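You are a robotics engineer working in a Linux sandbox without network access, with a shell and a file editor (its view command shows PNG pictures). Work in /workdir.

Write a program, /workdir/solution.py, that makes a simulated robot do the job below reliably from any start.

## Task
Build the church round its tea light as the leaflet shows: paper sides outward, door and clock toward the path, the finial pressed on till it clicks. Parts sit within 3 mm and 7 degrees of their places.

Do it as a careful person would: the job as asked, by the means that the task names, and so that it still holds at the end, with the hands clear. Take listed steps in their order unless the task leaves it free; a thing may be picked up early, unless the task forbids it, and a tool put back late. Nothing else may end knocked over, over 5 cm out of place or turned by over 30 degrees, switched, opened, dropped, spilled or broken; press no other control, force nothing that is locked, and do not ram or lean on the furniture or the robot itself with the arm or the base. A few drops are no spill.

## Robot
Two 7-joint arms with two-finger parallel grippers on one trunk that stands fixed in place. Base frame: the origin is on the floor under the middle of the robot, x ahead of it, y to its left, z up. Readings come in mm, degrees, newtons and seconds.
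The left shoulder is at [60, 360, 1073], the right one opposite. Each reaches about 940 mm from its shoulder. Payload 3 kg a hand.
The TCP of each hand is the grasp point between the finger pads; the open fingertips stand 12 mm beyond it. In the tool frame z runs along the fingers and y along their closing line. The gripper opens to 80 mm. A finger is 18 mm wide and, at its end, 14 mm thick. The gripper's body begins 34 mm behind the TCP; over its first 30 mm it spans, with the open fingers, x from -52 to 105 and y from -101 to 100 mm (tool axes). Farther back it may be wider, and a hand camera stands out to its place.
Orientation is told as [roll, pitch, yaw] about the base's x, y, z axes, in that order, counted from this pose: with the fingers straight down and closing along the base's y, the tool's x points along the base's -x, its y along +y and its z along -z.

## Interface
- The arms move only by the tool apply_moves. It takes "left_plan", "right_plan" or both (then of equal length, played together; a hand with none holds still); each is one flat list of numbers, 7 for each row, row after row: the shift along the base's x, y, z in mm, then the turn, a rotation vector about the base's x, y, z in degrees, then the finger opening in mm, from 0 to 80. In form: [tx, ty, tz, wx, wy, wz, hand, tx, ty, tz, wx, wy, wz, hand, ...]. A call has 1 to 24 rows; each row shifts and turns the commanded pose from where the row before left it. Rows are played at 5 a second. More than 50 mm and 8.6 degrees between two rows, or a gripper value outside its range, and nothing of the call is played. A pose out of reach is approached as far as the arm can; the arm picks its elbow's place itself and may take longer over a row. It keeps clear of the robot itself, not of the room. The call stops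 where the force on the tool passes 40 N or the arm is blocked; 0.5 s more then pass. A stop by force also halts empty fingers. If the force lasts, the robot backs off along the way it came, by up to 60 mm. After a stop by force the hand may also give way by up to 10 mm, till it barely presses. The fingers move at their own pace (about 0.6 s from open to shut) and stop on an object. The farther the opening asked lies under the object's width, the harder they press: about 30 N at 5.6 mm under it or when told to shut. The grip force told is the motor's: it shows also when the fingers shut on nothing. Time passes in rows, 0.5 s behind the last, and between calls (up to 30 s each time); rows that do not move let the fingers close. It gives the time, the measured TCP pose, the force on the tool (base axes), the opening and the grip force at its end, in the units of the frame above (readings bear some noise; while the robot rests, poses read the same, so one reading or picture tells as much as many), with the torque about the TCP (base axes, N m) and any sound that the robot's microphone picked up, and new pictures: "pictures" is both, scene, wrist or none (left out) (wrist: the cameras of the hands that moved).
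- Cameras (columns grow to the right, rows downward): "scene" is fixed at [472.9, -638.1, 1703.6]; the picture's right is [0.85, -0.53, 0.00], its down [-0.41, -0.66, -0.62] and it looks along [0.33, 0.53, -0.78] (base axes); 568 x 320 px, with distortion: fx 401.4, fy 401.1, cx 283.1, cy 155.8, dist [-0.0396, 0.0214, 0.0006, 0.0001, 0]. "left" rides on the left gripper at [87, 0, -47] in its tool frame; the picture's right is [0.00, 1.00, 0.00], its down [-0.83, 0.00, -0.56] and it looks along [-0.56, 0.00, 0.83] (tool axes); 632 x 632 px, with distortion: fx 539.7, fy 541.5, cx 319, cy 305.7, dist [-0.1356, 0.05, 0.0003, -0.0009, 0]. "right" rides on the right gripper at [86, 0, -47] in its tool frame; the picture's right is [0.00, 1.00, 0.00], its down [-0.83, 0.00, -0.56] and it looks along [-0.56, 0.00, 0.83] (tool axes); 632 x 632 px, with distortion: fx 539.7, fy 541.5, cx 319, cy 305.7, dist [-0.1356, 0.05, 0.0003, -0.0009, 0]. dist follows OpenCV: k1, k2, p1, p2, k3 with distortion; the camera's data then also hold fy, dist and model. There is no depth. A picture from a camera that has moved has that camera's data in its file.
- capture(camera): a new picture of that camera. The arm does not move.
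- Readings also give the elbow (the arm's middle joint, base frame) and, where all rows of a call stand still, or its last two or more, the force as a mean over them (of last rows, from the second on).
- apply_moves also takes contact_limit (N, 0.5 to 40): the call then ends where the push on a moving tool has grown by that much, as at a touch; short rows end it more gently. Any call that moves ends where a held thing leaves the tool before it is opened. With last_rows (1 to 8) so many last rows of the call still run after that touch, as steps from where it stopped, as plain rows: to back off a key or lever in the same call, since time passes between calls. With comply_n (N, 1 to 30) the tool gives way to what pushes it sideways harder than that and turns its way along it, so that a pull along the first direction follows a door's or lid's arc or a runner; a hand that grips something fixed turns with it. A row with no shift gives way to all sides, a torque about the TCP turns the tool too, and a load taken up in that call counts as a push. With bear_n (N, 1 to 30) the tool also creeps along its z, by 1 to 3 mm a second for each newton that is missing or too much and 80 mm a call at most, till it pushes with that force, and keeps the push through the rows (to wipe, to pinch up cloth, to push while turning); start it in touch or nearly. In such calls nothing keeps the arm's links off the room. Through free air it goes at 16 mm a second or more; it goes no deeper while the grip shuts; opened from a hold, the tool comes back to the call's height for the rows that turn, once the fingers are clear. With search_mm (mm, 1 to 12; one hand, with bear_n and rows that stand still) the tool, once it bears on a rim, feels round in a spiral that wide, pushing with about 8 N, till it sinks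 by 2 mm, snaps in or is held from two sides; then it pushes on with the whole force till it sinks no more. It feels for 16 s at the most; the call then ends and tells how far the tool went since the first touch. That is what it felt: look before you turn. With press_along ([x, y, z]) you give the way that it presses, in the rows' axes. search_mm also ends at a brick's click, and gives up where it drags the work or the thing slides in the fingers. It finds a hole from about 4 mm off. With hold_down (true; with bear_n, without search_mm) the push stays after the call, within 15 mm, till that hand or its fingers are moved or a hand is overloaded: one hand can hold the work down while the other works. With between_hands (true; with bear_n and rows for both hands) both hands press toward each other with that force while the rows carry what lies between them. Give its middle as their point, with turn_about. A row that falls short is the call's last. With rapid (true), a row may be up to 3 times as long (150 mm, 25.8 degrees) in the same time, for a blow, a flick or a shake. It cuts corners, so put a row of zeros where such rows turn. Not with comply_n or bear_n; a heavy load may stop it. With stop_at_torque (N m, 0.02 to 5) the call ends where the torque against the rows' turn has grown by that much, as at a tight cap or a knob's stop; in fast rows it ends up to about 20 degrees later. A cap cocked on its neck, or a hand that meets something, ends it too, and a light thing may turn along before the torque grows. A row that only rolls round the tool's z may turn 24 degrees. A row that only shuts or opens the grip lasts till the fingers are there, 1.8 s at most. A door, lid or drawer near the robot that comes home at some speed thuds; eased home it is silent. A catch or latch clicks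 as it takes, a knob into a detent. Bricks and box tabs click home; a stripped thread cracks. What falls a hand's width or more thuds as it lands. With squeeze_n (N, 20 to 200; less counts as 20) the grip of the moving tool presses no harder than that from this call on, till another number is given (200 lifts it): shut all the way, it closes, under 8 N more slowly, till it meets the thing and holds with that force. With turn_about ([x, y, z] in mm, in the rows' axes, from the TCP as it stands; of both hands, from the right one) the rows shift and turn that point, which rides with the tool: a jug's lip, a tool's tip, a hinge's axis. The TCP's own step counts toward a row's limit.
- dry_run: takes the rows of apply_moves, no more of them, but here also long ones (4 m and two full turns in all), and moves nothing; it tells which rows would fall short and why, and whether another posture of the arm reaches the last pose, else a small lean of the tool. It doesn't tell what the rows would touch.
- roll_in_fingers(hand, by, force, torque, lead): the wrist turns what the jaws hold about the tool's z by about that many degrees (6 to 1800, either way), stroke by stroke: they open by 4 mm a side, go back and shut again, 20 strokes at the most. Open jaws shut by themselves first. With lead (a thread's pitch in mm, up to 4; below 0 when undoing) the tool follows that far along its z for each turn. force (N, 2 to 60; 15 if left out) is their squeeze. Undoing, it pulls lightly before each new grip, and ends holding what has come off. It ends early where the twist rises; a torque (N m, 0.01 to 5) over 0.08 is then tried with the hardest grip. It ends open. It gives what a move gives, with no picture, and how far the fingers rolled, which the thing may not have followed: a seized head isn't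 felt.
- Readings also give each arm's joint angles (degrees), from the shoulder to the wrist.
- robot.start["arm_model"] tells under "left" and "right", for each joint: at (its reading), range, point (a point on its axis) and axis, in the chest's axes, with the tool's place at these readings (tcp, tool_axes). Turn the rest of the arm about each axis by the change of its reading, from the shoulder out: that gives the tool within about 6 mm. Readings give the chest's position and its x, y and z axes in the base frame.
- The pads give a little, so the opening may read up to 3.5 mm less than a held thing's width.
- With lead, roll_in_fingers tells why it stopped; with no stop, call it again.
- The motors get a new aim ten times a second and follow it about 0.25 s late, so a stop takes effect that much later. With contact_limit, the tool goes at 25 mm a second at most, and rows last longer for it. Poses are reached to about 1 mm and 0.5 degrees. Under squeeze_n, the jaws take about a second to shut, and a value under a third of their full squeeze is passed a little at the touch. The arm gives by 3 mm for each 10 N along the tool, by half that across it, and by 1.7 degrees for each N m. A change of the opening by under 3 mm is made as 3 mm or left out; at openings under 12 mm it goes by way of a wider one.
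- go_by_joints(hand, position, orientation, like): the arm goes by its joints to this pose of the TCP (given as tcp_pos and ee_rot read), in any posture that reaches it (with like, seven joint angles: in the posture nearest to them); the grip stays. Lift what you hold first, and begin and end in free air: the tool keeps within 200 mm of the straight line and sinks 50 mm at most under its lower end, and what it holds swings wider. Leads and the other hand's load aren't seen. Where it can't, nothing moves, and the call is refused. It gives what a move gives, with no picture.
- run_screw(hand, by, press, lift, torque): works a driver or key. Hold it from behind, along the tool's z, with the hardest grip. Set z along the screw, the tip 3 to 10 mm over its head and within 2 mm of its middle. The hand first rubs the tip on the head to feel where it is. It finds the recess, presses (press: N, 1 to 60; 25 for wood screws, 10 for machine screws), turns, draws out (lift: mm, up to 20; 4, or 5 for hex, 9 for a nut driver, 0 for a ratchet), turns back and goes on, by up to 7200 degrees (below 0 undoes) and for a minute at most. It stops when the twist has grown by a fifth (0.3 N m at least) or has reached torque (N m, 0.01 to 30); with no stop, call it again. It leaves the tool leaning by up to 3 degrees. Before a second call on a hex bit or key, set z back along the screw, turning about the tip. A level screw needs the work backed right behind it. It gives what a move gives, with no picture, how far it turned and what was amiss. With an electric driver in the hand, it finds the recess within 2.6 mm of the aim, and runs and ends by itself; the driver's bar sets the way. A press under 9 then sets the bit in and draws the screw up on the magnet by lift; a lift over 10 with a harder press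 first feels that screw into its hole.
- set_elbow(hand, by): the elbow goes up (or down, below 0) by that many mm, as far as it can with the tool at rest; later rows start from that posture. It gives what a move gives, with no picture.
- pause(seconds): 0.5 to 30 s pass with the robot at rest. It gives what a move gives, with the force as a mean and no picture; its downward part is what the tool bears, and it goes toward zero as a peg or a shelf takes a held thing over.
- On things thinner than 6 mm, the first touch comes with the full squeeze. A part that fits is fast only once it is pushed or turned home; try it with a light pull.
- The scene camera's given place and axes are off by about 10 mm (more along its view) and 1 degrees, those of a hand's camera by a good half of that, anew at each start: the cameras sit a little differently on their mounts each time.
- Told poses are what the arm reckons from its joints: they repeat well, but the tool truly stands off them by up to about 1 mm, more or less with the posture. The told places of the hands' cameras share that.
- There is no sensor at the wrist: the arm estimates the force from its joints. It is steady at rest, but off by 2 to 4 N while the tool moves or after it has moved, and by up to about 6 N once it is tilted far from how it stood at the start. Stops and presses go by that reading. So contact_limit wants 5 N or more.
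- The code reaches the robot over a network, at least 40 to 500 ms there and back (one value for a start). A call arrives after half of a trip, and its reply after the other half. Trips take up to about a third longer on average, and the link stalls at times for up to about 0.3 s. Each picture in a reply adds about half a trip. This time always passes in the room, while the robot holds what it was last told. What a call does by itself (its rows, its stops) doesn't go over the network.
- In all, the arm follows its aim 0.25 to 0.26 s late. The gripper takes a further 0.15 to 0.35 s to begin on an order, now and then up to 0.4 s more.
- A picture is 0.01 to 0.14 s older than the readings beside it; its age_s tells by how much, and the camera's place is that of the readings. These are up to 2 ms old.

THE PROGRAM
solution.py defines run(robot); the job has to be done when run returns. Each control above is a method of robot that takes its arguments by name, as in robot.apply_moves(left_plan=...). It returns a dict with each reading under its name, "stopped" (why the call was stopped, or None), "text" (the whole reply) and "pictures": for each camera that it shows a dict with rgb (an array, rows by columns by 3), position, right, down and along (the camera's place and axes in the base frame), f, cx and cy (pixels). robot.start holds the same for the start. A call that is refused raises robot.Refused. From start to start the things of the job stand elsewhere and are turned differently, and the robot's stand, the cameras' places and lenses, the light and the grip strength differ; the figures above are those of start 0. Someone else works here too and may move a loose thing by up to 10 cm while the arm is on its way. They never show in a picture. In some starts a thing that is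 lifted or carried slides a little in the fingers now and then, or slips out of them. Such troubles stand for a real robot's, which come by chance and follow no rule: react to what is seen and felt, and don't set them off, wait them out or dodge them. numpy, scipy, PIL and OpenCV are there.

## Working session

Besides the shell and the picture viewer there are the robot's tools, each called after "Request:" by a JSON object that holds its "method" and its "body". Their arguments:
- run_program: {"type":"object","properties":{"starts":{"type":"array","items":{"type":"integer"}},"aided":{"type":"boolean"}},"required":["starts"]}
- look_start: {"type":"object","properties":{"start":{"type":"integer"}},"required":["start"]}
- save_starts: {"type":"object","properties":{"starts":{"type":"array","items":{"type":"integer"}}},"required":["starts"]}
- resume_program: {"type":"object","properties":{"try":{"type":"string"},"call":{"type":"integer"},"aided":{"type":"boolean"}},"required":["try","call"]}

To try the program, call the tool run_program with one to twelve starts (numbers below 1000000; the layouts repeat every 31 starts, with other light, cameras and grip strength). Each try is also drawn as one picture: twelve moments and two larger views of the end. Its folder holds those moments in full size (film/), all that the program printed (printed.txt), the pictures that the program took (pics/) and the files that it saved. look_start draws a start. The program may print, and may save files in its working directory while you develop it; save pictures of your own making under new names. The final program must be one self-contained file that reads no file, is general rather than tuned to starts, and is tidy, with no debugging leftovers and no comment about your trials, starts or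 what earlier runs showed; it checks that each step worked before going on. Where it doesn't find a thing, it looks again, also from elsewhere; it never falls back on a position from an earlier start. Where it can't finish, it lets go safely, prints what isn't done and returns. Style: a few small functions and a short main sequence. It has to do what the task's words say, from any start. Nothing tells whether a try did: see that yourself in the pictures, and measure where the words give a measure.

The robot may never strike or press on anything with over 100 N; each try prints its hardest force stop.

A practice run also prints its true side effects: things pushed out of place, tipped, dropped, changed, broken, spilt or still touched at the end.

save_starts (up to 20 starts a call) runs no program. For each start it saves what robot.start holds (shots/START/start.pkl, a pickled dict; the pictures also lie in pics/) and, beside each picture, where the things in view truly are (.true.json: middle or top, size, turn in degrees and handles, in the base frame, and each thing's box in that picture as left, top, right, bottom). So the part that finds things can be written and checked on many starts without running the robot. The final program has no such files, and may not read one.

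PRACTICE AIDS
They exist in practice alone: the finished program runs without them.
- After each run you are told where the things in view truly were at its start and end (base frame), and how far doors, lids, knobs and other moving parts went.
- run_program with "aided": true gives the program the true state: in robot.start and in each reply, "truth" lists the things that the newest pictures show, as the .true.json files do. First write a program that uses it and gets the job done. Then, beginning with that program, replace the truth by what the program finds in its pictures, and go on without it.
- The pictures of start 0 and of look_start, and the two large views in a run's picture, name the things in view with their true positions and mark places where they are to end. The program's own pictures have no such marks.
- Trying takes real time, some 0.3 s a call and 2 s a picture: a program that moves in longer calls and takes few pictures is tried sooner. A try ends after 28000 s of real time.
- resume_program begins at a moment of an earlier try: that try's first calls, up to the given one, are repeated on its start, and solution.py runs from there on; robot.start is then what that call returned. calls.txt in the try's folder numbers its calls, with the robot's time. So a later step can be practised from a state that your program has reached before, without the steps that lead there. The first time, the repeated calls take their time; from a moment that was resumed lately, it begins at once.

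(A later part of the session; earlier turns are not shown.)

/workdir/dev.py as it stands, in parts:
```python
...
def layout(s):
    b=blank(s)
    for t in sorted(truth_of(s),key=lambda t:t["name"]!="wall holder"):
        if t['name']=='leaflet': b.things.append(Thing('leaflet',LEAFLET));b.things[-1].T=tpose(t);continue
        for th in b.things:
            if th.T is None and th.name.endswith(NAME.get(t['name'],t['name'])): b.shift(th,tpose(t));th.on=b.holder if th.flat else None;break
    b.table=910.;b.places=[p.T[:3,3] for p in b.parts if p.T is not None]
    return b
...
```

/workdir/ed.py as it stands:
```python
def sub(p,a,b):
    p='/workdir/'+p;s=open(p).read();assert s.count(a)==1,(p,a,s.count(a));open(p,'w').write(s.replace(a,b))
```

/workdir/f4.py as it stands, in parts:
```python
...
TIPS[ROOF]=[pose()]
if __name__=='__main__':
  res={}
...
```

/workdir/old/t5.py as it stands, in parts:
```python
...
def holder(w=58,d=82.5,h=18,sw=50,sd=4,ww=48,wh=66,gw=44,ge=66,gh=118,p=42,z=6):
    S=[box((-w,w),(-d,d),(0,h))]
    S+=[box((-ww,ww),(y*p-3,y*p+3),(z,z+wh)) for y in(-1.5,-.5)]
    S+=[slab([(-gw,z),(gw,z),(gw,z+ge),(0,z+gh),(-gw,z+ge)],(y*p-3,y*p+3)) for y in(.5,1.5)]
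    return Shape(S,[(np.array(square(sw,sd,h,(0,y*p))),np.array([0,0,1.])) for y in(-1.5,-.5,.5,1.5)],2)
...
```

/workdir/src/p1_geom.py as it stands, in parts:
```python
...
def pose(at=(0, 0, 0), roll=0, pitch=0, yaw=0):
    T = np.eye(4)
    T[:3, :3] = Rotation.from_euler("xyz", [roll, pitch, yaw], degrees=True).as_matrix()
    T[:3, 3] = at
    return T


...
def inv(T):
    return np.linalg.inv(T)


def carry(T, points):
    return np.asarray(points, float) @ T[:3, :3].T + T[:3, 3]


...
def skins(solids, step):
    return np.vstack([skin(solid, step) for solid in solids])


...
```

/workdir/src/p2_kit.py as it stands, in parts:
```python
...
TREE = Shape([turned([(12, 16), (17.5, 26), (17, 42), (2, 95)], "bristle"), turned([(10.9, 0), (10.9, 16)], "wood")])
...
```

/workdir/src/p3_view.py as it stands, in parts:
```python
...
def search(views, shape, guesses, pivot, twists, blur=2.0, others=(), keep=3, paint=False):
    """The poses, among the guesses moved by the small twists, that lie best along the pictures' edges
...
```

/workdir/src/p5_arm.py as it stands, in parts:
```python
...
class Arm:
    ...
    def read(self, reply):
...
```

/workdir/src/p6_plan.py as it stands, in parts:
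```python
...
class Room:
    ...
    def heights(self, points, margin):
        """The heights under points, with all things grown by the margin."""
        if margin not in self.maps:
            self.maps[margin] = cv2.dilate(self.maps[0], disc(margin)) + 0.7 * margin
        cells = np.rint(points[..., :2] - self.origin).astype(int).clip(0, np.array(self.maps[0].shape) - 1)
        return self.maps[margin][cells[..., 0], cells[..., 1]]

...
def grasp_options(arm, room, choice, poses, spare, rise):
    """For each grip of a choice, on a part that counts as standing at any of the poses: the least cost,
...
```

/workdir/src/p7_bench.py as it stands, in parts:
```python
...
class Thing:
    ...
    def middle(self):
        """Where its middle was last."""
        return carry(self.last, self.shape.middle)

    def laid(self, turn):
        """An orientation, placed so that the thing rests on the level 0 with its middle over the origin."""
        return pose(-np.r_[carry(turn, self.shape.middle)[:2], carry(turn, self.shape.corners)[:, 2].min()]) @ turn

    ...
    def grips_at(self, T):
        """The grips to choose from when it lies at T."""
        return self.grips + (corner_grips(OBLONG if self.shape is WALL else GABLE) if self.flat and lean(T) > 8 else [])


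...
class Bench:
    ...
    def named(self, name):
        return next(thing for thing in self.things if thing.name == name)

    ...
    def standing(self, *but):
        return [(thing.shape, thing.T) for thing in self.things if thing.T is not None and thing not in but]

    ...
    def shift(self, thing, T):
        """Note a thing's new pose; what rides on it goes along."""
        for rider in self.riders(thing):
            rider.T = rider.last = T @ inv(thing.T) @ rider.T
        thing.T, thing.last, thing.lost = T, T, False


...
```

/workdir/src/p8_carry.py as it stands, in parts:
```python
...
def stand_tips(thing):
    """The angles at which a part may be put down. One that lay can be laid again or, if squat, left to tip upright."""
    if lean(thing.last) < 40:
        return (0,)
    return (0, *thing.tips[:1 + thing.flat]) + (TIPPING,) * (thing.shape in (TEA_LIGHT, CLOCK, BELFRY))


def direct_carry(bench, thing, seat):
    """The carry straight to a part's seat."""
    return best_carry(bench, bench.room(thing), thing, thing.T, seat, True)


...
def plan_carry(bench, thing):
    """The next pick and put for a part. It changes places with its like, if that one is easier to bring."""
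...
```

Request:
{"method": "run_program", "body": {"starts": [240,4,119,203,222,217,112,238,232,223], "aided": true}}

```text
start 240: the program ran to its end; ended at 922 s after 585 calls; force stops 0; side effects: none; picture: runs/041_start240/film.png
truly, at the start (base frame, mm): church base middle [652.0, -32.0, 951.0], turned -90.0 degrees; battery tea light middle [587.0, -204.0, 928.0], turned -45.0 degrees; window wall middle [612.0, 216.0, 949.0], turned -96.0 degrees; window wall middle [653.0, 212.0, 949.0], turned -96.0 degrees; red door gable middle [695.0, 207.0, 975.0], turned -96.0 degrees; blue window gable middle [737.0, 202.0, 975.0], turned -96.0 degrees; church roof middle [705.0, -244.0, 955.0], turned -90.0 degrees; clock block middle [584.0, -288.0, 929.0], turned -75.0 degrees; belfry middle [756.0, -372.0, 934.0], turned 144.0 degrees; spire middle [854.0, -282.0, 941.0], turned -64.0 degrees; snowy tree middle [735.0, 399.0, 957.0], turned 98.0 degrees; snowy tree middle [785.0, 306.0, 957.0], turned -61.0 degrees; finial middle [807.0, -442.0, 919.0], turned 65.0 degrees; wall holder middle [674.0, 209.0, 919.0], turned -96.0 degrees; house ornament middle [552.0, 354.0, 919.0], turned -40.0 degrees
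truly, at the end (base frame, mm): church base middle [652.0, -32.0, 951.0], turned -90.0 degrees; window wall middle [651.0, -80.0, 963.0], turned 0.0 degrees; red door gable middle [600.0, -32.0, 989.0], turned -90.0 degrees; church roof middle [652.0, -32.0, 1040.0], turned -90.0 degrees; clock block middle [627.0, -32.0, 1097.0], turned -90.0 degrees; belfry middle [627.0, -32.0, 1132.0], turned 180.0 degrees; spire middle [627.0, -32.0, 1179.0], turned -90.0 degrees; snowy tree middle [622.0, -130.0, 970.0], turned 160.0 degrees; snowy tree middle [621.0, 67.0, 970.0], turned -164.0 degrees; finial middle [627.0, -32.0, 1218.0], turned -48.0 degrees; red mailer right front ear middle [410.0, 475.0, 911.0], turned to -0.0 degrees (shut 90.0, open 0.0); red mailer right outer wall middle [480.0, 526.0, 911.0], turned to -0.0 degrees (shut 90.0, open 0.0); red mailer right wall top middle [507.0, 500.0, 911.0], turned to 0.0 degrees (shut 90.0, open 0.0); red mailer back wall middle [449.0, 682.0, 911.0], turned to -0.0 degrees (shut 90.0, open 0.0); red mailer right inner wall middle [533.0, 474.0, 911.0], turned to 0.0 degrees (shut 90.0, open 0.0); red mailer right back ear middle [532.0, 597.0, 911.0], turned to 0.0 degrees (shut 90.0, open 0.0)
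truly, parts that move: red mailer right front ear turns from 90 (shut) to 0 (open) degrees: -0 at the start, -0 to -0 on the way, -0 at the end; red mailer right inner wall turns from 90 (shut) to 0 (open) degrees: 0 at the start, 0 to 0 on the way, 0 at the end; red mailer right outer wall turns from 90 (shut) to 0 (open) degrees: -0 at the start, -0 to -0 on the way, -0 at the end; red mailer right wall top turns from 90 (shut) to 0 (open) degrees: 0 at the start, 0 to 0 on the way, 0 at the end; red mailer front wall turns from 90 (shut) to 0 (open) degrees: 0 at the start, 0 to 0 on the way, 0 at the end; red mailer back wall turns from 90 (shut) to 0 (open) degrees: -0 at the start, -0 to -0 on the way, -0 at the end; red mailer right back ear turns from 90 (shut) to 0 (open) degrees: 0 at the start, 0 to 0 on the way, 0 at the end

start 4: the program ran to its end; ended at 1017 s after 528 calls; force stops 0; side effects: none; picture: runs/041_start4/film.png
truly, at the start (base frame, mm): church base middle [652.0, -32.0, 951.0], turned -90.0 degrees; battery tea light middle [582.0, -202.0, 928.0], turned -49.0 degrees; window wall middle [643.0, 187.0, 949.0], turned -108.0 degrees; window wall middle [683.0, 174.0, 949.0], turned -108.0 degrees; red door gable middle [723.0, 162.0, 975.0], turned -108.0 degrees; blue window gable middle [763.0, 149.0, 975.0], turned -108.0 degrees; church roof middle [718.0, -230.0, 955.0], turned -99.0 degrees; clock block middle [588.0, -302.0, 929.0], turned -80.0 degrees; belfry middle [662.0, -355.0, 934.0], turned -83.0 degrees; spire middle [880.0, -378.0, 941.0], turned -8.0 degrees; snowy tree middle [667.0, 355.0, 957.0], turned -79.0 degrees; snowy tree middle [891.0, 266.0, 957.0], turned -152.0 degrees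; finial middle [726.0, -422.0, 919.0], turned 10.0 degrees; wall holder middle [703.0, 168.0, 919.0], turned -108.0 degrees; house ornament middle [551.0, 354.0, 919.0], turned -40.0 degrees
truly, at the end (base frame, mm): church base middle [652.0, -32.0, 951.0], turned -90.0 degrees; window wall middle [652.0, -80.0, 963.0], turned 0.0 degrees; red door gable middle [600.0, -32.0, 989.0], turned -90.0 degrees; church roof middle [652.0, -32.0, 1040.0], turned -90.0 degrees; clock block middle [627.0, -31.0, 1097.0], turned -89.0 degrees; belfry middle [627.0, -31.0, 1132.0], turned 91.0 degrees; spire middle [626.0, -31.0, 1179.0], turned 1.0 degrees; snowy tree middle [622.0, -129.0, 970.0], turned 162.0 degrees; snowy tree middle [622.0, 67.0, 970.0], turned 102.0 degrees; finial middle [626.0, -31.0, 1218.0], turned -42.0 degrees; red mailer right inner wall middle [533.0, 474.0, 911.0], turned to 0.0 degrees (shut 90.0, open 0.0)
truly, parts that move: red mailer right inner wall turns from 90 (shut) to 0 (open) degrees: 0 at the start, 0 to 0 on the way, 0 at the end; red mailer front wall turns from 90 (shut) to 0 (open) degrees: 0 at the start, 0 to 0 on the way, 0 at the end; red mailer right outer wall turns from 90 (shut) to 0 (open) degrees: -0 at the start, -0 to -0 on the way, -0 at the end; red mailer right wall top turns from 90 (shut) to 0 (open) degrees: 0 at the start, 0 to 0 on the way, 0 at the end; red mailer right front ear turns from 90 (shut) to 0 (open) degrees: -0 at the start, -0 to -0 on the way, -0 at the end

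start 119: the program ran to its end; ended at 887 s after 569 calls; force stops 0; side effects: none; picture: runs/041_start119/film.png
truly, at the start (base frame, mm): church base middle [652.0, -32.0, 951.0], turned -90.0 degrees; battery tea light middle [558.0, -196.0, 928.0], turned -140.0 degrees; window wall middle [653.0, 182.0, 949.0], turned -101.0 degrees; window wall middle [694.0, 173.0, 949.0], turned -101.0 degrees; red door gable middle [735.0, 165.0, 975.0], turned -101.0 degrees; blue window gable middle [776.0, 157.0, 975.0], turned -101.0 degrees; church roof middle [695.0, -247.0, 955.0], turned -115.0 degrees; clock block middle [597.0, -313.0, 929.0], turned -92.0 degrees; belfry middle [650.0, -382.0, 934.0], turned 47.0 degrees; spire middle [856.0, -408.0, 941.0], turned 151.0 degrees; snowy tree middle [573.0, 244.0, 957.0], turned -26.0 degrees; snowy tree middle [708.0, 363.0, 957.0], turned -128.0 degrees; finial middle [767.0, -380.0, 919.0], turned 88.0 degrees; wall holder middle [714.0, 169.0, 919.0], turned -101.0 degrees; house ornament middle [552.0, 354.0, 919.0], turned -40.0 degrees
truly, at the end (base frame, mm): church base middle [652.0, -32.0, 951.0], turned -90.0 degrees; window wall middle [651.0, -80.0, 963.0], turned 0.0 degrees; red door gable middle [600.0, -32.0, 989.0], turned -90.0 degrees; church roof middle [652.0, -32.0, 1040.0], turned -90.0 degrees; clock block middle [627.0, -32.0, 1097.0], turned -89.0 degrees; belfry middle [627.0, -32.0, 1132.0], turned 90.0 degrees; spire middle [626.0, -33.0, 1179.0], turned 90.0 degrees; snowy tree middle [621.0, -129.0, 970.0], turned -132.0 degrees; snowy tree middle [622.0, 66.0, 970.0], turned 127.0 degrees; finial middle [626.0, -33.0, 1218.0], turned -147.0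 degrees; red mailer front wall middle [325.0, 558.0, 911.0], turned to 0.0 degrees (shut 90.0, open 0.0); red mailer right front ear middle [410.0, 475.0, 911.0], turned to -0.0 degrees (shut 90.0, open 0.0); red mailer middle [387.0, 620.0, 911.0], turned -45.0 degrees; red mailer right outer wall middle [480.0, 526.0, 911.0], turned to -0.0 degrees (shut 90.0, open 0.0); red mailer right wall top middle [507.0, 500.0, 911.0], turned to 0.0 degrees (shut 90.0, open 0.0); red mailer back wall middle [449.0, 682.0, 911.0], turned to -0.0 degrees (shut 90.0, open 0.0)
truly, parts that move: red mailer front wall turns from 90 (shut) to 0 (open) degrees: 0 at the start, 0 to 0 on the way, 0 at the end; red mailer back wall turns from 90 (shut) to 0 (open) degrees: -0 at the start, -0 to -0 on the way, -0 at the end; red mailer right inner wall turns from 90 (shut) to 0 (open) degrees: 0 at the start, 0 to 0 on the way, 0 at the end; red mailer right front ear turns from 90 (shut) to 0 (open) degrees: -0 at the start, -0 to -0 on the way, -0 at the end; red mailer right lid wing turns from 90 (shut) to 0 (open) degrees: 0 at the start, 0 to 0 on the way, 0 at the end; red mailer right outer wall turns from 90 (shut) to 0 (open) degrees: -0 at the start, -0 to -0 on the way, -0 at the end; red mailer right wall top turns from 90 (shut) to 0 (open) degrees: 0 at the start, 0 to 0 on the way, 0 at the end

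start 203: the program ran to its end; ended at 867 s after 559 calls; force stops 0; side effects: none; picture: runs/041_start203/film.png
truly, at the start (base frame, mm): church base middle [687.0, -67.0, 951.0], turned -90.0 degrees; battery tea light middle [620.0, -252.0, 928.0], turned -51.0 degrees; window wall middle [655.0, 147.0, 949.0], turned -92.0 degrees; window wall middle [697.0, 146.0, 949.0], turned -92.0 degrees; red door gable middle [739.0, 145.0, 975.0], turned -92.0 degrees; blue window gable middle [781.0, 144.0, 975.0], turned -92.0 degrees; church roof middle [792.0, -301.0, 955.0], turned -77.0 degrees; clock block middle [827.0, -452.0, 929.0], turned 22.0 degrees; belfry middle [699.0, -429.0, 934.0], turned -28.0 degrees; spire middle [794.0, -503.0, 941.0], turned 62.0 degrees; snowy tree middle [724.0, 352.0, 957.0], turned -9.0 degrees; snowy tree middle [940.0, 248.0, 957.0], turned -70.0 degrees; finial middle [638.0, -342.0, 919.0], turned 95.0 degrees; wall holder middle [718.0, 145.0, 919.0], turned -92.0 degrees; house ornament middle [587.0, 318.0, 919.0], turned -40.0 degrees
truly, at the end (base frame, mm): church base middle [687.0, -67.0, 951.0], turned -90.0 degrees; window wall middle [687.0, -115.0, 963.0], turned 0.0 degrees; window wall middle [687.0, -19.0, 963.0], turned -180.0 degrees; red door gable middle [635.0, -67.0, 989.0], turned -90.0 degrees; church roof middle [687.0, -67.0, 1040.0], turned -90.0 degrees; clock block middle [662.0, -67.0, 1097.0], turned -90.0 degrees; belfry middle [662.0, -67.0, 1132.0], turned -90.0 degrees; spire middle [662.0, -67.0, 1179.0], turned 91.0 degrees; snowy tree middle [657.0, -165.0, 970.0], turned 36.0 degrees; snowy tree middle [657.0, 30.0, 970.0], turned -173.0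 degrees; finial middle [662.0, -67.0, 1218.0], turned -141.0 degrees
truly, parts that move: red mailer right inner wall turns from 90 (shut) to 0 (open) degrees: 0 at the start, 0 to 0 on the way, 0 at the end; red mailer right front ear turns from 90 (shut) to 0 (open) degrees: -0 at the start, -0 to -0 on the way, -0 at the end; red mailer front wall turns from 90 (shut) to 0 (open) degrees: 0 at the start, 0 to 0 on the way, 0 at the end; red mailer left front ear turns from 90 (shut) to 0 (open) degrees: -0 at the start, -0 to -0 on the way, -0 at the end

start 222: the program ran to its end; ended at 954 s after 520 calls; force stops 0; side effects: none; picture: runs/041_start222/film.png
truly, at the start (base frame, mm): church base middle [652.0, -32.0, 951.0], turned -90.0 degrees; battery tea light middle [561.0, -189.0, 928.0], turned 66.0 degrees; window wall middle [592.0, 180.0, 949.0], turned -83.0 degrees; window wall middle [633.0, 185.0, 949.0], turned -83.0 degrees; red door gable middle [675.0, 190.0, 975.0], turned -83.0 degrees; blue window gable middle [717.0, 195.0, 975.0], turned -83.0 degrees; church roof middle [780.0, -270.0, 955.0], turned 27.0 degrees; clock block middle [611.0, -252.0, 929.0], turned -55.0 degrees; belfry middle [663.0, -340.0, 934.0], turned 85.0 degrees; spire middle [870.0, -414.0, 941.0], turned 7.0 degrees; snowy tree middle [835.0, 270.0, 957.0], turned -42.0 degrees; snowy tree middle [754.0, 313.0, 957.0], turned 164.0 degrees; finial middle [728.0, -411.0, 919.0], turned 50.0 degrees; wall holder middle [654.0, 187.0, 919.0], turned -83.0 degrees; house ornament middle [552.0, 354.0, 919.0], turned -40.0 degrees; glitter tin middle [620.0, 422.0, 919.0], turned -45.0 degrees
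truly, at the end (base frame, mm): church base middle [652.0, -32.0, 951.0], turned -90.0 degrees; battery tea light middle [652.0, -32.0, 941.0], turned -52.0 degrees; window wall middle [652.0, -80.0, 963.0], turned 0.0 degrees; window wall middle [652.0, 16.0, 963.0], turned 180.0 degrees; red door gable middle [600.0, -32.0, 989.0], turned -90.0 degrees; blue window gable middle [704.0, -32.0, 989.0], turned 90.0 degrees; church roof middle [653.0, -32.0, 1040.0], turned -90.0 degrees; clock block middle [628.0, -32.0, 1097.0], turned -90.0 degrees; belfry middle [628.0, -32.0, 1132.0], turned 0.0 degrees; spire middle [893.0, -343.0, 922.0], turned -130.0 degrees; snowy tree middle [835.0, 270.0, 957.0], turned -42.0 degrees; snowy tree middle [754.0, 313.0, 957.0], turned 164.0 degrees; finial middle [728.0, -411.0, 919.0], turned 50.0 degrees; red mailer front wall middle [325.0, 558.0, 911.0], turned to 0.0 degrees (shut 90.0, open 0.0); red mailer right front ear middle [410.0, 475.0, 911.0], turned to -0.0 degrees (shut 90.0, open 0.0); red mailer middle [387.0, 620.0, 911.0], turned -45.0 degrees
truly, parts that move: red mailer right outer wall turns from 90 (shut) to 0 (open) degrees: -0 at the start, -0 to -0 on the way, -0 at the end; red mailer right wall top turns from 90 (shut) to 0 (open) degrees: 0 at the start, 0 to 0 on the way, 0 at the end; red mailer right inner wall turns from 90 (shut) to 0 (open) degrees: 0 at the start, 0 to 0 on the way, 0 at the end; red mailer front wall turns from 90 (shut) to 0 (open) degrees: 0 at the start, 0 to 0 on the way, 0 at the end; red mailer right front ear turns from 90 (shut) to 0 (open) degrees: -0 at the start, -0 to -0 on the way, -0 at the end

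start 217: the program ran to its end; ended at 1232 s after 737 calls; force stops 0; side effects: none; picture: runs/041_start217/film.png
truly, at the start (base frame, mm): church base middle [652.0, -32.0, 951.0], turned -90.0 degrees; battery tea light middle [562.0, -196.0, 928.0], turned 26.0 degrees; window wall middle [598.0, 233.0, 949.0], turned -115.0 degrees; window wall middle [636.0, 215.0, 949.0], turned -115.0 degrees; red door gable middle [674.0, 197.0, 975.0], turned -115.0 degrees; blue window gable middle [712.0, 179.0, 975.0], turned -115.0 degrees; church roof middle [705.0, -244.0, 955.0], turned -90.0 degrees; clock block middle [766.0, -364.0, 929.0], turned 34.0 degrees; belfry middle [632.0, -359.0, 934.0], turned 50.0 degrees; spire middle [896.0, -335.0, 941.0], turned -126.0 degrees; snowy tree middle [682.0, 354.0, 957.0], turned 13.0 degrees; snowy tree middle [753.0, 300.0, 957.0], turned 166.0 degrees; finial middle [818.0, -333.0, 919.0], turned -25.0 degrees; wall holder middle [655.0, 206.0, 919.0], turned -115.0 degrees; house ornament middle [552.0, 354.0, 919.0], turned -40.0 degrees; glitter tin middle [620.0, 422.0, 919.0], turned -45.0 degrees
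truly, at the end (base frame, mm): church base middle [652.0, -32.0, 951.0], turned -90.0 degrees; battery tea light middle [652.0, -32.0, 941.0], turned -81.0 degrees; window wall middle [652.0, -80.0, 963.0], turned 0.0 degrees; window wall middle [652.0, 16.0, 963.0], turned 180.0 degrees; red door gable middle [600.0, -32.0, 989.0], turned -90.0 degrees; blue window gable middle [704.0, -32.0, 989.0], turned 90.0 degrees; church roof middle [652.0, -32.0, 1040.0], turned -90.0 degrees; clock block middle [801.0, -106.0, 927.0], turned -104.0 degrees; belfry middle [632.0, -359.0, 934.0], turned 50.0 degrees; spire middle [896.0, -335.0, 941.0], turned -126.0 degrees; snowy tree middle [682.0, 354.0, 957.0], turned 13.0 degrees; snowy tree middle [753.0, 300.0, 957.0], turned 166.0 degrees; finial middle [818.0, -333.0, 919.0], turned -25.0 degrees; red mailer front wall middle [325.0, 558.0, 911.0], turned to 0.0 degrees (shut 90.0, open 0.0); red mailer right front ear middle [410.0, 475.0, 911.0], turned to -0.0 degrees (shut 90.0, open 0.0); red mailer middle [387.0, 620.0, 911.0], turned -45.0 degrees
truly, parts that move: red mailer right front ear turns from 90 (shut) to 0 (open) degrees: -0 at the start, -0 to -0 on the way, -0 at the end; red mailer back wall turns from 90 (shut) to 0 (open) degrees: -0 at the start, -0 to -0 on the way, -0 at the end; red mailer front wall turns from 90 (shut) to 0 (open) degrees: 0 at the start, 0 to 0 on the way, 0 at the end; red mailer right inner wall turns from 90 (shut) to 0 (open) degrees: 0 at the start, 0 to 0 on the way, 0 at the end

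start 112: the program ran to its end; ended at 801 s after 536 calls; force stops 0; side effects: none; picture: runs/041_start112/film.png
truly, at the start (base frame, mm): church base middle [338.0, -483.0, 951.0], turned -135.0 degrees; battery tea light middle [171.0, -559.0, 928.0], turned -90.0 degrees; window wall middle [456.0, -286.0, 949.0], turned -146.0 degrees; window wall middle [480.0, -321.0, 949.0], turned -146.0 degrees; red door gable middle [503.0, -355.0, 975.0], turned -146.0 degrees; blue window gable middle [527.0, -390.0, 975.0], turned -146.0 degrees; church roof middle [267.0, -682.0, 955.0], turned -140.0 degrees; clock block middle [286.0, -826.0, 929.0], turned 119.0 degrees; belfry middle [163.0, -858.0, 934.0], turned -171.0 degrees; spire middle [90.0, -638.0, 941.0], turned -28.0 degrees; snowy tree middle [738.0, -358.0, 957.0], turned -83.0 degrees; snowy tree middle [630.0, -305.0, 957.0], turned -43.0 degrees; finial middle [125.0, -746.0, 925.0], turned -117.0 degrees; house ornament middle [540.0, -140.0, 919.0], turned -85.0 degrees; leaflet middle [565.0, -726.0, 1043.0], turned -121.0 degrees; red mailer right front ear middle [525.0, 46.0, 911.0], turned to -0.0 degrees (shut 90.0, open 0.0)
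truly, at the end (base frame, mm): church base middle [338.0, -483.0, 951.0], turned -135.0 degrees; window wall middle [373.0, -450.0, 963.0], turned 135.0 degrees; window wall middle [304.0, -517.0, 963.0], turned -45.0 degrees; church roof middle [339.0, -484.0, 1040.0], turned -135.0 degrees; clock block middle [321.0, -466.0, 1097.0], turned -136.0 degrees; belfry middle [321.0, -466.0, 1132.0], turned -135.0 degrees; spire middle [321.0, -466.0, 1179.0], turned 45.0 degrees; snowy tree middle [248.0, -532.0, 970.0], turned 97.0 degrees; snowy tree middle [386.0, -393.0, 970.0], turned -14.0 degrees; finial middle [321.0, -466.0, 1218.0], turned -73.0 degrees; leaflet middle [565.0, -726.0, 1043.0], turned -121.0 degrees
truly, parts that move: red mailer right front ear turns from 90 (shut) to 0 (open) degrees: -0 at the start, -0 to -0 on the way, -0 at the end; red mailer right inner wall turns from 90 (shut) to 0 (open) degrees: 0 at the start, 0 to 0 on the way, 0 at the end; red mailer left front ear turns from 90 (shut) to 0 (open) degrees: -0 at the start, -0 to -0 on the way, -0 at the end; red mailer left outer wall turns from 90 (shut) to 0 (open) degrees: -0 at the start, -0 to -0 on the way, -0 at the end

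start 238: the program ran to its end; ended at 1323 s after 740 calls; force stops 0; side effects: none; picture: runs/041_start238/film.png
truly, at the start (base frame, mm): church base middle [723.0, -103.0, 951.0], turned -90.0 degrees; battery tea light middle [658.0, -275.0, 928.0], turned -45.0 degrees; window wall middle [660.0, 107.0, 949.0], turned -90.0 degrees; window wall middle [702.0, 107.0, 949.0], turned -90.0 degrees; red door gable middle [744.0, 107.0, 975.0], turned -90.0 degrees; blue window gable middle [786.0, 107.0, 975.0], turned -90.0 degrees; church roof middle [789.0, -301.0, 955.0], turned -85.0 degrees; clock block middle [843.0, -535.0, 929.0], turned -56.0 degrees; belfry middle [624.0, -323.0, 934.0], turned -53.0 degrees; spire middle [870.0, -469.0, 941.0], turned -93.0 degrees; snowy tree middle [843.0, 282.0, 957.0], turned -62.0 degrees; snowy tree middle [738.0, 296.0, 957.0], turned -101.0 degrees; finial middle [797.0, -501.0, 919.0], turned 49.0 degrees; wall holder middle [723.0, 107.0, 919.0], turned -90.0 degrees; house ornament middle [622.0, 283.0, 919.0], turned -40.0 degrees; glitter tin middle [691.0, 351.0, 919.0], turned -45.0 degrees
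truly, at the end (base frame, mm): church base middle [723.0, -103.0, 951.0], turned -90.0 degrees; window wall middle [723.0, -150.0, 963.0], turned 0.0 degrees; red door gable middle [670.0, -103.0, 989.0], turned -90.0 degrees; church roof middle [722.0, -102.0, 1040.0], turned -90.0 degrees; clock block middle [697.0, -103.0, 1097.0], turned -90.0 degrees; belfry middle [697.0, -102.0, 1132.0], turned 180.0 degrees; spire middle [697.0, -102.0, 1179.0], turned -90.0 degrees; snowy tree middle [692.0, -4.0, 970.0], turned -169.0 degrees; snowy tree middle [693.0, -200.0, 970.0], turned -58.0 degrees; finial middle [697.0, -102.0, 1218.0], turned -61.0 degrees; red mailer left front ear middle [312.0, 572.0, 911.0], turned to -0.0 degrees (shut 90.0, open 0.0); red mailer front wall middle [395.0, 487.0, 911.0], turned to 0.0 degrees (shut 90.0, open 0.0); red mailer left outer wall middle [364.0, 643.0, 911.0], turned to -0.0 degrees (shut 90.0, open 0.0); red mailer middle [457.0, 549.0, 911.0], turned -45.0 degrees; red mailer left wall top middle [337.0, 670.0, 911.0], turned to 0.0 degrees (shut 90.0, open 0.0); red mailer left inner wall middle [311.0, 696.0, 911.0], turned to 0.0 degrees (shut 90.0, open 0.0)
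truly, parts that move: red mailer left front ear turns from 90 (shut) to 0 (open) degrees: -0 at the start, -0 to -0 on the way, -0 at the end; red mailer front wall turns from 90 (shut) to 0 (open) degrees: 0 at the start, 0 to 0 on the way, 0 at the end; red mailer left outer wall turns from 90 (shut) to 0 (open) degrees: -0 at the start, -0 to -0 on the way, -0 at the end; red mailer right outer wall turns from 90 (shut) to 0 (open) degrees: -0 at the start, -0 to -0 on the way, -0 at the end; red mailer right inner wall turns from 90 (shut) to 0 (open) degrees: 0 at the start, 0 to 0 on the way, 0 at the end; red mailer right front ear turns from 90 (shut) to 0 (open) degrees: -0 at the start, -0 to -0 on the way, -0 at the end; red mailer right wall top turns from 90 (shut) to 0 (open) degrees: 0 at the start, 0 to 0 on the way, 0 at the end; red mailer left wall top turns from 90 (shut) to 0 (open) degrees: 0 at the start, 0 to 0 on the way, 0 at the end

start 232: the program ran to its end; ended at 295 s after 126 calls; force stops 0; side effects: church side l is still touched; picture: runs/041_start232/film.png
truly, at the start (base frame, mm): church base middle [723.0, -32.0, 951.0], turned -90.0 degrees; battery tea light middle [749.0, -378.0, 928.0], turned -21.0 degrees; window wall middle [719.0, 183.0, 949.0], turned -110.0 degrees; window wall middle [758.0, 169.0, 949.0], turned -110.0 degrees; red door gable middle [798.0, 154.0, 975.0], turned -110.0 degrees; blue window gable middle [837.0, 139.0, 975.0], turned -110.0 degrees; church roof middle [862.0, -318.0, 955.0], turned -38.0 degrees; clock block middle [813.0, -462.0, 929.0], turned -32.0 degrees; belfry middle [662.0, -349.0, 934.0], turned 86.0 degrees; spire middle [755.0, -263.0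, 941.0], turned -85.0 degrees; snowy tree middle [754.0, 364.0, 957.0], turned -132.0 degrees; snowy tree middle [843.0, 296.0, 957.0], turned -157.0 degrees; finial middle [728.0, -433.0, 919.0], turned 115.0 degrees; wall holder middle [778.0, 161.0, 919.0], turned -110.0 degrees; house ornament middle [622.0, 354.0, 919.0], turned -40.0 degrees
truly, at the end (base frame, mm): church base middle [723.0, -32.0, 951.0], turned -90.0 degrees; battery tea light middle [723.0, -32.0, 941.0], turned 126.0 degrees; window wall middle [453.0, 0.0, 1237.0], turned 180.0 degrees; window wall middle [758.0, 169.0, 949.0], turned -110.0 degrees; red door gable middle [798.0, 154.0, 975.0], turned -110.0 degrees; blue window gable middle [837.0, 139.0, 975.0], turned -110.0 degrees; church roof middle [862.0, -318.0, 955.0], turned -38.0 degrees; clock block middle [813.0, -462.0, 929.0], turned -32.0 degrees; belfry middle [662.0, -349.0, 934.0], turned 86.0 degrees; spire middle [755.0, -263.0, 941.0], turned -85.0 degrees; snowy tree middle [754.0, 364.0, 957.0], turned -132.0 degrees; snowy tree middle [843.0, 296.0, 957.0], turned -157.0 degrees; finial middle [728.0, -433.0, 919.0], turned 115.0 degrees
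truly, parts that move: red mailer front wall turns from 90 (shut) to 0 (open) degrees: 0 at the start, 0 to 0 on the way, 0 at the end; red mailer left front ear turns from 90 (shut) to 0 (open) degrees: -0 at the start, -0 to -0 on the way, -0 at the end; red mailer right front ear turns from 90 (shut) to 0 (open) degrees: -0 at the start, -0 to -0 on the way, -0 at the end; red mailer left outer wall turns from 90 (shut) to 0 (open) degrees: -0 at the start, -0 to -0 on the way, -0 at the end; red mailer back wall turns from 90 (shut) to 0 (open) degrees: -0 at the start, -0 to -0 on the way, -0 at the end

start 223: the program ran to its end; ended at 842 s after 557 calls; force stops 0; side effects: none; picture: runs/041_start223/film.png
truly, at the start (base frame, mm): church base middle [652.0, -32.0, 951.0], turned -90.0 degrees; battery tea light middle [900.0, -294.0, 928.0], turned -149.0 degrees; window wall middle [646.0, 192.0, 949.0], turned -97.0 degrees; window wall middle [687.0, 187.0, 949.0], turned -97.0 degrees; red door gable middle [729.0, 181.0, 975.0], turned -97.0 degrees; blue window gable middle [770.0, 176.0, 975.0], turned -97.0 degrees; church roof middle [716.0, -270.0, 955.0], turned -126.0 degrees; clock block middle [587.0, -275.0, 929.0], turned -82.0 degrees; belfry middle [578.0, -357.0, 934.0], turned -90.0 degrees; spire middle [651.0, -375.0, 941.0], turned -78.0 degrees; snowy tree middle [854.0, 235.0, 957.0], turned -166.0 degrees; snowy tree middle [788.0, 298.0, 957.0], turned 53.0 degrees; finial middle [802.0, -426.0, 919.0], turned 68.0 degrees; wall holder middle [708.0, 184.0, 919.0], turned -97.0 degrees; house ornament middle [551.0, 354.0, 919.0], turned -40.0 degrees
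truly, at the end (base frame, mm): church base middle [652.0, -32.0, 951.0], turned -90.0 degrees; window wall middle [652.0, -80.0, 963.0], turned 0.0 degrees; red door gable middle [600.0, -32.0, 989.0], turned -90.0 degrees; church roof middle [652.0, -31.0, 1040.0], turned -90.0 degrees; clock block middle [628.0, -31.0, 1097.0], turned -90.0 degrees; belfry middle [628.0, -31.0, 1132.0], turned -180.0 degrees; spire middle [628.0, -31.0, 1179.0], turned 90.0 degrees; snowy tree middle [622.0, 67.0, 970.0], turned 104.0 degrees; snowy tree middle [622.0, -129.0, 970.0], turned 113.0 degrees; finial middle [628.0, -31.0, 1218.0], turned -149.0 degrees; red mailer front wall middle [325.0, 558.0, 911.0], turned to 0.0 degrees (shut 90.0, open 0.0); red mailer right front ear middle [409.0, 475.0, 911.0], turned to -0.0 degrees (shut 90.0, open 0.0); red mailer middle [387.0, 620.0, 911.0], turned -45.0 degrees; red mailer right outer wall middle [480.0, 527.0, 911.0], turned to -0.0 degrees (shut 90.0, open 0.0); red mailer right wall top middle [507.0, 500.0, 911.0], turned to 0.0 degrees (shut 90.0, open 0.0); red mailer back wall middle [449.0, 683.0, 911.0], turned to -0.0 degrees (shut 90.0, open 0.0)
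truly, parts that move: red mailer right front ear turns from 90 (shut) to 0 (open) degrees: -0 at the start, -0 to -0 on the way, -0 at the end; red mailer right inner wall turns from 90 (shut) to 0 (open) degrees: 0 at the start, 0 to 0 on the way, 0 at the end; red mailer front wall turns from 90 (shut) to 0 (open) degrees: 0 at the start, 0 to 0 on the way, 0 at the end; red mailer right wall top turns from 90 (shut) to 0 (open) degrees: 0 at the start, 0 to 0 on the way, 0 at the end; red mailer right outer wall turns from 90 (shut) to 0 (open) degrees: -0 at the start, -0 to -0 on the way, -0 at the end; red mailer back wall turns from 90 (shut) to 0 (open) degrees: -0 at the start, -0 to -0 on the way, -0 at the end
```

```bash
cd /workdir && python3 sm.py 041; for s in 222 217 232; do echo == $s; tail -25 runs/041_start$s/log.txt | cut -c1-170; done
```

```text
041_start112:
  tea light@34r30 via|M battery tea light [145 -802 928] t0@65 >65r15 snap cpu99
041_start119:
  clock block@286r0|M clock block [685 -333 929] t0@292|!292 the clock block is not where it was|r.86|c47:.79 t0 [684 -334 910] >322r0 snap cpu98
041_start203:
  blue gable@169l15 via >212l30 snap cpu84
041_start217:
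  clock block@281r0|!296 slip|M clock block [801 -106 927] t90@304|r.89|c47:.88 t90 [796 -87 926]|!347 the front of the clock block is not to be seen|r.89|c49:.89 t90 [796 -88 926]|!395 the front of the clock block is not to be seen|r.9|c51:.89 t90 [796 -88 926]|!444 the front of the clock block is not to be seen|r.89|c53:.88 t90 [796 -88 926]|!494 the front of the clock block is not to be seen|r.88|c55:.88 t90 [796 -88 926]|!543 the front of the clock block is not to be seen|r.89|c57:.9 t90 [796 -88 926]|!591 the 
041_start222:
  roof@233r0|!249 slip|M church roof [796 -251 955] t0@254|r.87|c39:.89 t0 [795 -251 910] >276r0
  clock block@318r0|!329 slip|r.82|c48:.87 t0 [610 -253 909] >359r0
  belfry@390r0|SLID [-0.6 0.2 -3.5] t0 0
  spire@426r30|!440 slip|M spire [893 -343 922] t107@450|r.96|c60:.96 t107 [873 -366 930]|!467 it is out of reach|r.95|c62:.95 t107 [873 -366 930]|!493 it is out of reach|r.94|c64:.94 t107 [873 -366 930]|!518 it is out of reach|Not done: spire, finial, first tree, second tree (spire: it is out of reach). cpu221
041_start223:
  first wall@99l30|!123 it has slid in the fingers|replan first wall 132 2.85 None snap cpu91
041_start232:
  first wall@92l30|SLID [-4.4 0.6 -19.6] t3 0|!117 it has slid in the fingers|SLID [12.6 0.2 -15.2] t33 30|CRASH d(robot))|File "solution.py", line 1863, in run|File "solution.py", line 1819, in build|File "solution.py", line 1797, in advance|File "solution.py", line 1557, in plan_put|TypeError: can't multiply sequence by non-int of type 'numpy.bool' cpu49
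041_start238:
  tea light@66r0|!82 slip|M battery tea light [715 -142 948] t0@89|r.91|c19:.87 t0 [714 -141 930] >111r0
  blue gable@229l0 via >270l45
  clock block@391r15|gone finial 1.0 1.0 0.45 True|!398 a part has been moved|r.87|c57:.84 t94 [787 -512 920] >427r15 snap
  first tree@576l35 via|OFF [-3.4 2.2 -0.6] t0 >614r35|SLID [-0.1 -2.3 0.1] t1 0|rim 0.56 6.9 cpu154
041_start240:
  spire@369r30|SLID [1.6 0.2 -3.5] t2 0 snap
  first tree@445l35|SLID [-1.1 -2.2 0.4] t1 0|rim 1.23 7.1|rim 1.2 8.0 cpu84
041_start4: snap cpu83
== 222
  54 hold 0.44 [ 0.1 -0.1 -0.1] 
  55 hold 0.86 [-0.4  3.7  0.9] 
  56 measure 0.89 0.72 [0.9 0. ] 
   mouth 6.0 1.2 
   down 0.6 4.8 False 
  57 measure 0.93 0.59 [0.4 0.3] 
plan spire 426 r 1.53 30.0 False
  58 measure 0.89 0.83 [1.2 0.2] 
   grip 33.8 
TROUBLE spire 440 it slipped out of the fingers
  MOVED spire [ 870. -414.  941.] [ 893. -343.  922.] tilt 107 call 450
   stock finial 3.0 1.0 0.73 False 
  59 rummage 0.96 
  60 closer 0.96 107.0 [ 873.7 -366.1  930.9] 
TROUBLE spire 467 it is out of reach
   stock finial 3.0 1.0 0.67 False 
  61 rummage 0.95 
  62 closer 0.95 107.0 [ 873.8 -366.1  930.7] 
TROUBLE spire 493 it is out of reach
   stock finial 3.0 1.0 0.68 False 
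  63 rummage 0.94 
  64 closer 0.94 107.0 [ 873.8 -366.   930.9] 
TROUBLE spire 518 it is out of reach
Not done: spire, finial, first tree, second tree (spire: it is out of reach).
cpu 221
== 217
  54 rummage 0.88 
  55 closer 0.88 90.0 [796.4 -88.  926.4] 
TROUBLE clock block 543 the front of the clock block is not to be seen
   stock belfry 3.0 1.0 0.89 False 
   stock finial 3.0 1.0 0.84 False 
  56 rummage 0.89 
  57 closer 0.9 90.0 [796.5 -88.1 926.5] 
TROUBLE clock block 591 the front of the clock block is not to be seen
   stock belfry 3.0 1.0 0.91 False 
   stock finial 3.0 1.0 0.84 False 
  58 rummage 0.89 
  59 closer 0.89 90.0 [796.5 -88.  926.4] 
TROUBLE clock block 639 the front of the clock block is not to be seen
   stock belfry 3.0 1.0 0.9 False 
   stock finial 3.0 1.0 0.84 False 
  60 rummage 0.89 
  61 closer 0.9 90.0 [796.4 -88.1 926.3] 
TROUBLE clock block 687 the front of the clock block is not to be seen
   stock belfry 3.0 1.0 0.9 False 
   stock finial 3.0 1.0 0.84 False 
  62 rummage 0.89 
  63 closer 0.89 90.0 [796.6 -88.1 926.2] 
TROUBLE clock block 735 the front of the clock block is not to be seen
Not done: clock block, belfry, spire, finial, first tree, second tree (clock block: the front of the clock block is not to be seen).
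cpu 309
== 232
plan first window wall 92 l 1.14 30.0 False
  22 measure 0.99 0.79 [1.  0.2] 
   grip 5.4 
  SLID [ -4.4   0.6 -19.6] tilt 3 0
  23 hold 0.63 [-0.5  1.7 -1.1] 
TROUBLE first window wall 117 it has slid in the fingers
  24 hold 0.98 [-10.8  14.6  -3.4] 
  SLID [ 12.6   0.2 -15.2] tilt 33 30
CRASH d(robot))
         ~~~~~~~~~^^^^^^^^^^^^^^^
  File "solution.py", line 1863, in run
    build(bench)
    ~~~~~^^^^^^^
  File "solution.py", line 1819, in build
    advance(bench, part, mishaps[part])
    ~~~~~~~^^^^^^^^^^^^^^^^^^^^^^^^^^^^
  File "solution.py", line 1797, in advance
    put(bench, loaded[0], plan_put(bench, loaded[0], sure and loaded[0].load is part and mishaps % 2 == 1))
                          ~~~~~~~~^^^^^^^^^^^^^^^^^^^^^^^^^^^^^^^^^^^^^^^^^^^^^^^^^^^^^^^^^^^^^^^^^^^^^^^^
  File "solution.py", line 1557, in plan_put
    for tip in [None] * seated + list(stand_tips(thing)):
               ~~~~~~~^~~~~~~~
TypeError: can't multiply sequence by non-int of type 'numpy.bool'

cpu 49
```

```bash
cd /workdir && python3 - <<'E'
import glob,re
tot=0;withs=0
for f in sorted(glob.glob('runs/*/log.txt')):
    txt=open(f).read();d=f.split('/')[1]
    if 'DROP' in txt or d[:3] in('036','038'): continue
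    try: M={int(l.split()[0]):l for l in open(f.replace('log','moves')) if l.split()[0].isdigit()}
    except Exception: continue
    if 'def run' in '' : pass
    tot+=1;out=[]
    for m in re.finditer(r'TROUBLE ([a-z ]+) (\d+) it slipped',txt):
        n=int(m.group(2));k=n
        def op(i): return float(re.search(r'\] ([\d.]+) \[[^\[]*\]\s*(?:\w.*)?$',M[i].strip()).group(1))
        pos=lambda i:[float(x) for x in re.search(r'\[(.*?)\]',M[i]).group(1).split(',')]
        # call at which the grip shut: lowest tool before
        j=min(range(max(1,n-14),n+1),key=lambda i:pos(i)[2] if i in M and '[' in M[i] else 1e9)
        out.append(f"{m.group(1).split()[-1]}+{n-j}c {float(M[n].split()[3])-float(M[j].split()[3]):.0f}s dz{pos(n)[2]-pos(j)[2]:.0f}")
    sl=len(re.findall('it has slid',txt))
    if out or sl: withs+=1;print(d,out,'slid',sl,'NOT' if 'Not done' in txt or 'CRASH' in txt else '')
print(tot,withs)
E
```

```text
025_start107 ['gable+2c 3s dz55', 'belfry+2c 3s dz48', 'belfry+4c 8s dz159'] slid 0 NOT
025_start116 ['roof+1c 1s dz43'] slid 0 
030_start8 ['gable+3c 5s dz105'] slid 0 NOT
031_start205 ['wall+2c 4s dz64', 'block+3c 6s dz184'] slid 0 NOT
039_start222 ['tree+3c 6s dz135'] slid 0 
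041_start217 ['block+6c 11s dz215'] slid 0 NOT
041_start222 ['roof+4c 7s dz156', 'block+1c 1s dz41', 'spire+2c 4s dz133'] slid 0 NOT
041_start223 [] slid 1 
041_start232 [] slid 1 NOT
041_start238 ['light+5c 10s dz187'] slid 0 
39 10
```

```bash
cd /workdir && python3 - <<'E'
from ed import sub
sub('src/p8_carry.py','for tip in [None] * seated + list(stand_tips(thing)):','for tip in ([None] if seated else []) + list(stand_tips(thing)):')
E
cat > t13.py <<'E'
from dev import *
import collections
from scipy.spatial import cKDTree
seed=int(sys.argv[1]);rng=np.random.default_rng(seed)
def foot(sh,T): return carry(T,skins(sh.solids,4))[:,:2]
names=sys.argv[3].split(',') if len(sys.argv)>3 else ['tea light','roof','clock block','belfry','spire','finial','first tree']
def case(rng):
    while True:
        s=int(rng.integers(31));b=layout(s)
        if any(p.T is None for p in b.parts) or b.holder.T is None: continue
        p=b.named(names[rng.integers(len(names))])
        for q in b.parts[:b.parts.index(p)]: b.shift(q,b.base.T@q.seat);q.on=b.base;q.done=True
        tree=cKDTree(np.vstack([foot(sh,T) for sh,T in b.standing(p)]))
        tip=([0]+list(p.tips)*3)[rng.integers(1+3*len(p.tips))]
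        for _ in range(200):
            u=rng.uniform(0,1);at=p.middle*(1-u)+u*carry(b.base.T,p.seat[:3,3])+np.r_[rng.normal(0,55,2),0]
            loc=carry(inv(b.base.T),at);onbase=abs(loc[0])<120 and abs(loc[1])<75
            T=pose((at[0],at[1],910+20*onbase),yaw=rng.uniform(0,360))@p.laid(pose(pitch=tip))
            pts=carry(T,skins(p.shape.solids,4))
            if loc[1]>-95 and not (b.room(p).heights(pts,0)>pts[:,2]+.5).any(): break
        else: continue
        b.shift(p,T);p.on=None
        return s,b,p,tip,onbase
if __name__=='__main__':
    t0=time.time();stat=collections.defaultdict(collections.Counter);fails=[]
    while time.time()-t0<float(sys.argv[2]):
        s,b,p,tip,onbase=case(rng);t=time.time()
        for attempt in range(2):
            try: pk,pt=plan_carry(b,p) if p.shape is not TREE else (lambda r:r[1:] if r[0]<np.inf else plan_carry(b,p))(min((direct_carry(b,p,b.base.T@p.seat),),key=first));res='direct' if pt.seated else 'via';break
            except Lost: p.lost=False
        else:
            room=b.room(p);can=min(grasp_options(a,room,p.grips_at(p.T),p.T@p.turns,4,65)[0].min() for a in b.arms if a.calibrated)
            res='nopick' if can==np.inf else 'noplace';fails.append((s,p.name,p.T,tip,res))
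            print(s,p.name,tip,p.middle.round(),'rel',carry(inv(b.base.T),p.middle)[:2].round(),'axis',round(np.degrees(np.arctan2(p.T[1,2],p.T[0,2]))),res,round(time.time()-t),flush=True)
        stat[p.name,tip][res]+=1
    pickle.dump(fails,open(f'my/fails{seed}.pkl','wb'))
    for k in sorted(stat): print(k,dict(stat[k]))
E
(OMP_NUM_THREADS=1 python3 t13.py 1 400 > my/f1.txt 2>&1 &) ; OMP_NUM_THREADS=1 python3 t13.py 2 400 > my/f2.txt 2>&1; sleep 25; cat my/f1.txt my/f2.txt | sort -k2,3 | cut -c1-110
```

```text
('belfry', 0) {'direct': 1}
('belfry', 0) {'direct': 1}
('finial', 0) {'direct': 1}
('finial', 0) {'direct': 2, 'nopick': 1}
('roof', 0) {'direct': 15}
('roof', 0) {'direct': 15}
('spire', 0) {'direct': 1}
('spire', 0) {'direct': 2}
('spire', 107) {'direct': 4}
('spire', 107) {'direct': 8, 'nopick': 2}
('belfry', 90) {'direct': 6, 'nopick': 2}
('belfry', 90) {'direct': 9}
('finial', 94) {'direct': 4, 'nopick': 1}
('finial', 94) {'direct': 6}
9 belfry 90 [ 768. -171.  947.] rel [84. 57.] axis 156 nopick 28
9 belfry 90 [ 842. -200.  927.] rel [113. 131.] axis 168 nopick 25
('clock block', 0) {'direct': 1}
('clock block', 90) {'direct': 3, 'nopick': 1}
('clock block', 90) {'direct': 4, 'via': 3}
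11 clock block 90 [ 604. -149.  947.] rel [117. -48.] axis -19 nopick 64
25 finial 0 [559. -78. 925.] rel [ 46. -93.] axis 0 nopick 16
9 finial 94 [ 676. -243.  920.] rel [156. -35.] axis 1 nopick 59
28 first tree 71 [ 611. -130.  956.] rel [ 98. -41.] axis 152 nopick 116
('tea light', 0) {'direct': 2}
('tea light', 0) {'direct': 2}
('tea light', 136) {'nopick': 2}
('tea light', 136) {'nopick': 5, 'noplace': 1}
('tea light', 90) {'via': 1, 'nopick': 3}
('tea light', 90) {'via': 2, 'nopick': 2}
21 spire 107 [ 857. -156.  922.] rel [ 53. 134.] axis -76 nopick 12
9 spire 107 [ 707. -203.  942.] rel [116.  -4.] axis -145 nopick 19
0 tea light 136 [ 595. -245.  923.] rel [213. -57.] axis -61 nopick 35
0 tea light 90 [ 669. -109.  949.] rel [77. 17.] axis -38 nopick 35
11 tea light 90 [ 762. -114.  929.] rel [ 82. 110.] axis 94 nopick 36
12 tea light 90 [ 764. -100.  929.] rel [ 68. 112.] axis 148 nopick 37
16 tea light 136 [ 665. -230.  923.] rel [163. -22.] axis 38 nopick 36
16 tea light 136 [654. -54. 943.] rel [-13. -33.] axis -67 nopick 39
21 tea light 136 [ 724. -190.  943.] rel [87.  1.] axis -71 nopick 25
21 tea light 90 [690. -75. 949.] rel [-28. -33.] axis 123 nopick 24
29 tea light 136 [646. -77. 943.] rel [45. -6.] axis -77 nopick 40
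29 tea light 136 [658. -46. 943.] rel [14.  6.] axis -50 nopick 39
30 tea light 136 [ 611. -129.  943.] rel [ 97. -41.] axis -135 noplace 57
30 tea light 90 [ 670. -130.  949.] rel [98. 18.] axis 36 nopick 42
8 tea light 136 [ 707. -109.  943.] rel [ 77. -16.] axis 92 nopick 19
('first tree', 0) {'direct': 3}
('first tree', 0) {'direct': 4}
('first tree', 71) {'direct': 4}
('first tree', 71) {'nopick': 1, 'direct': 4}
```

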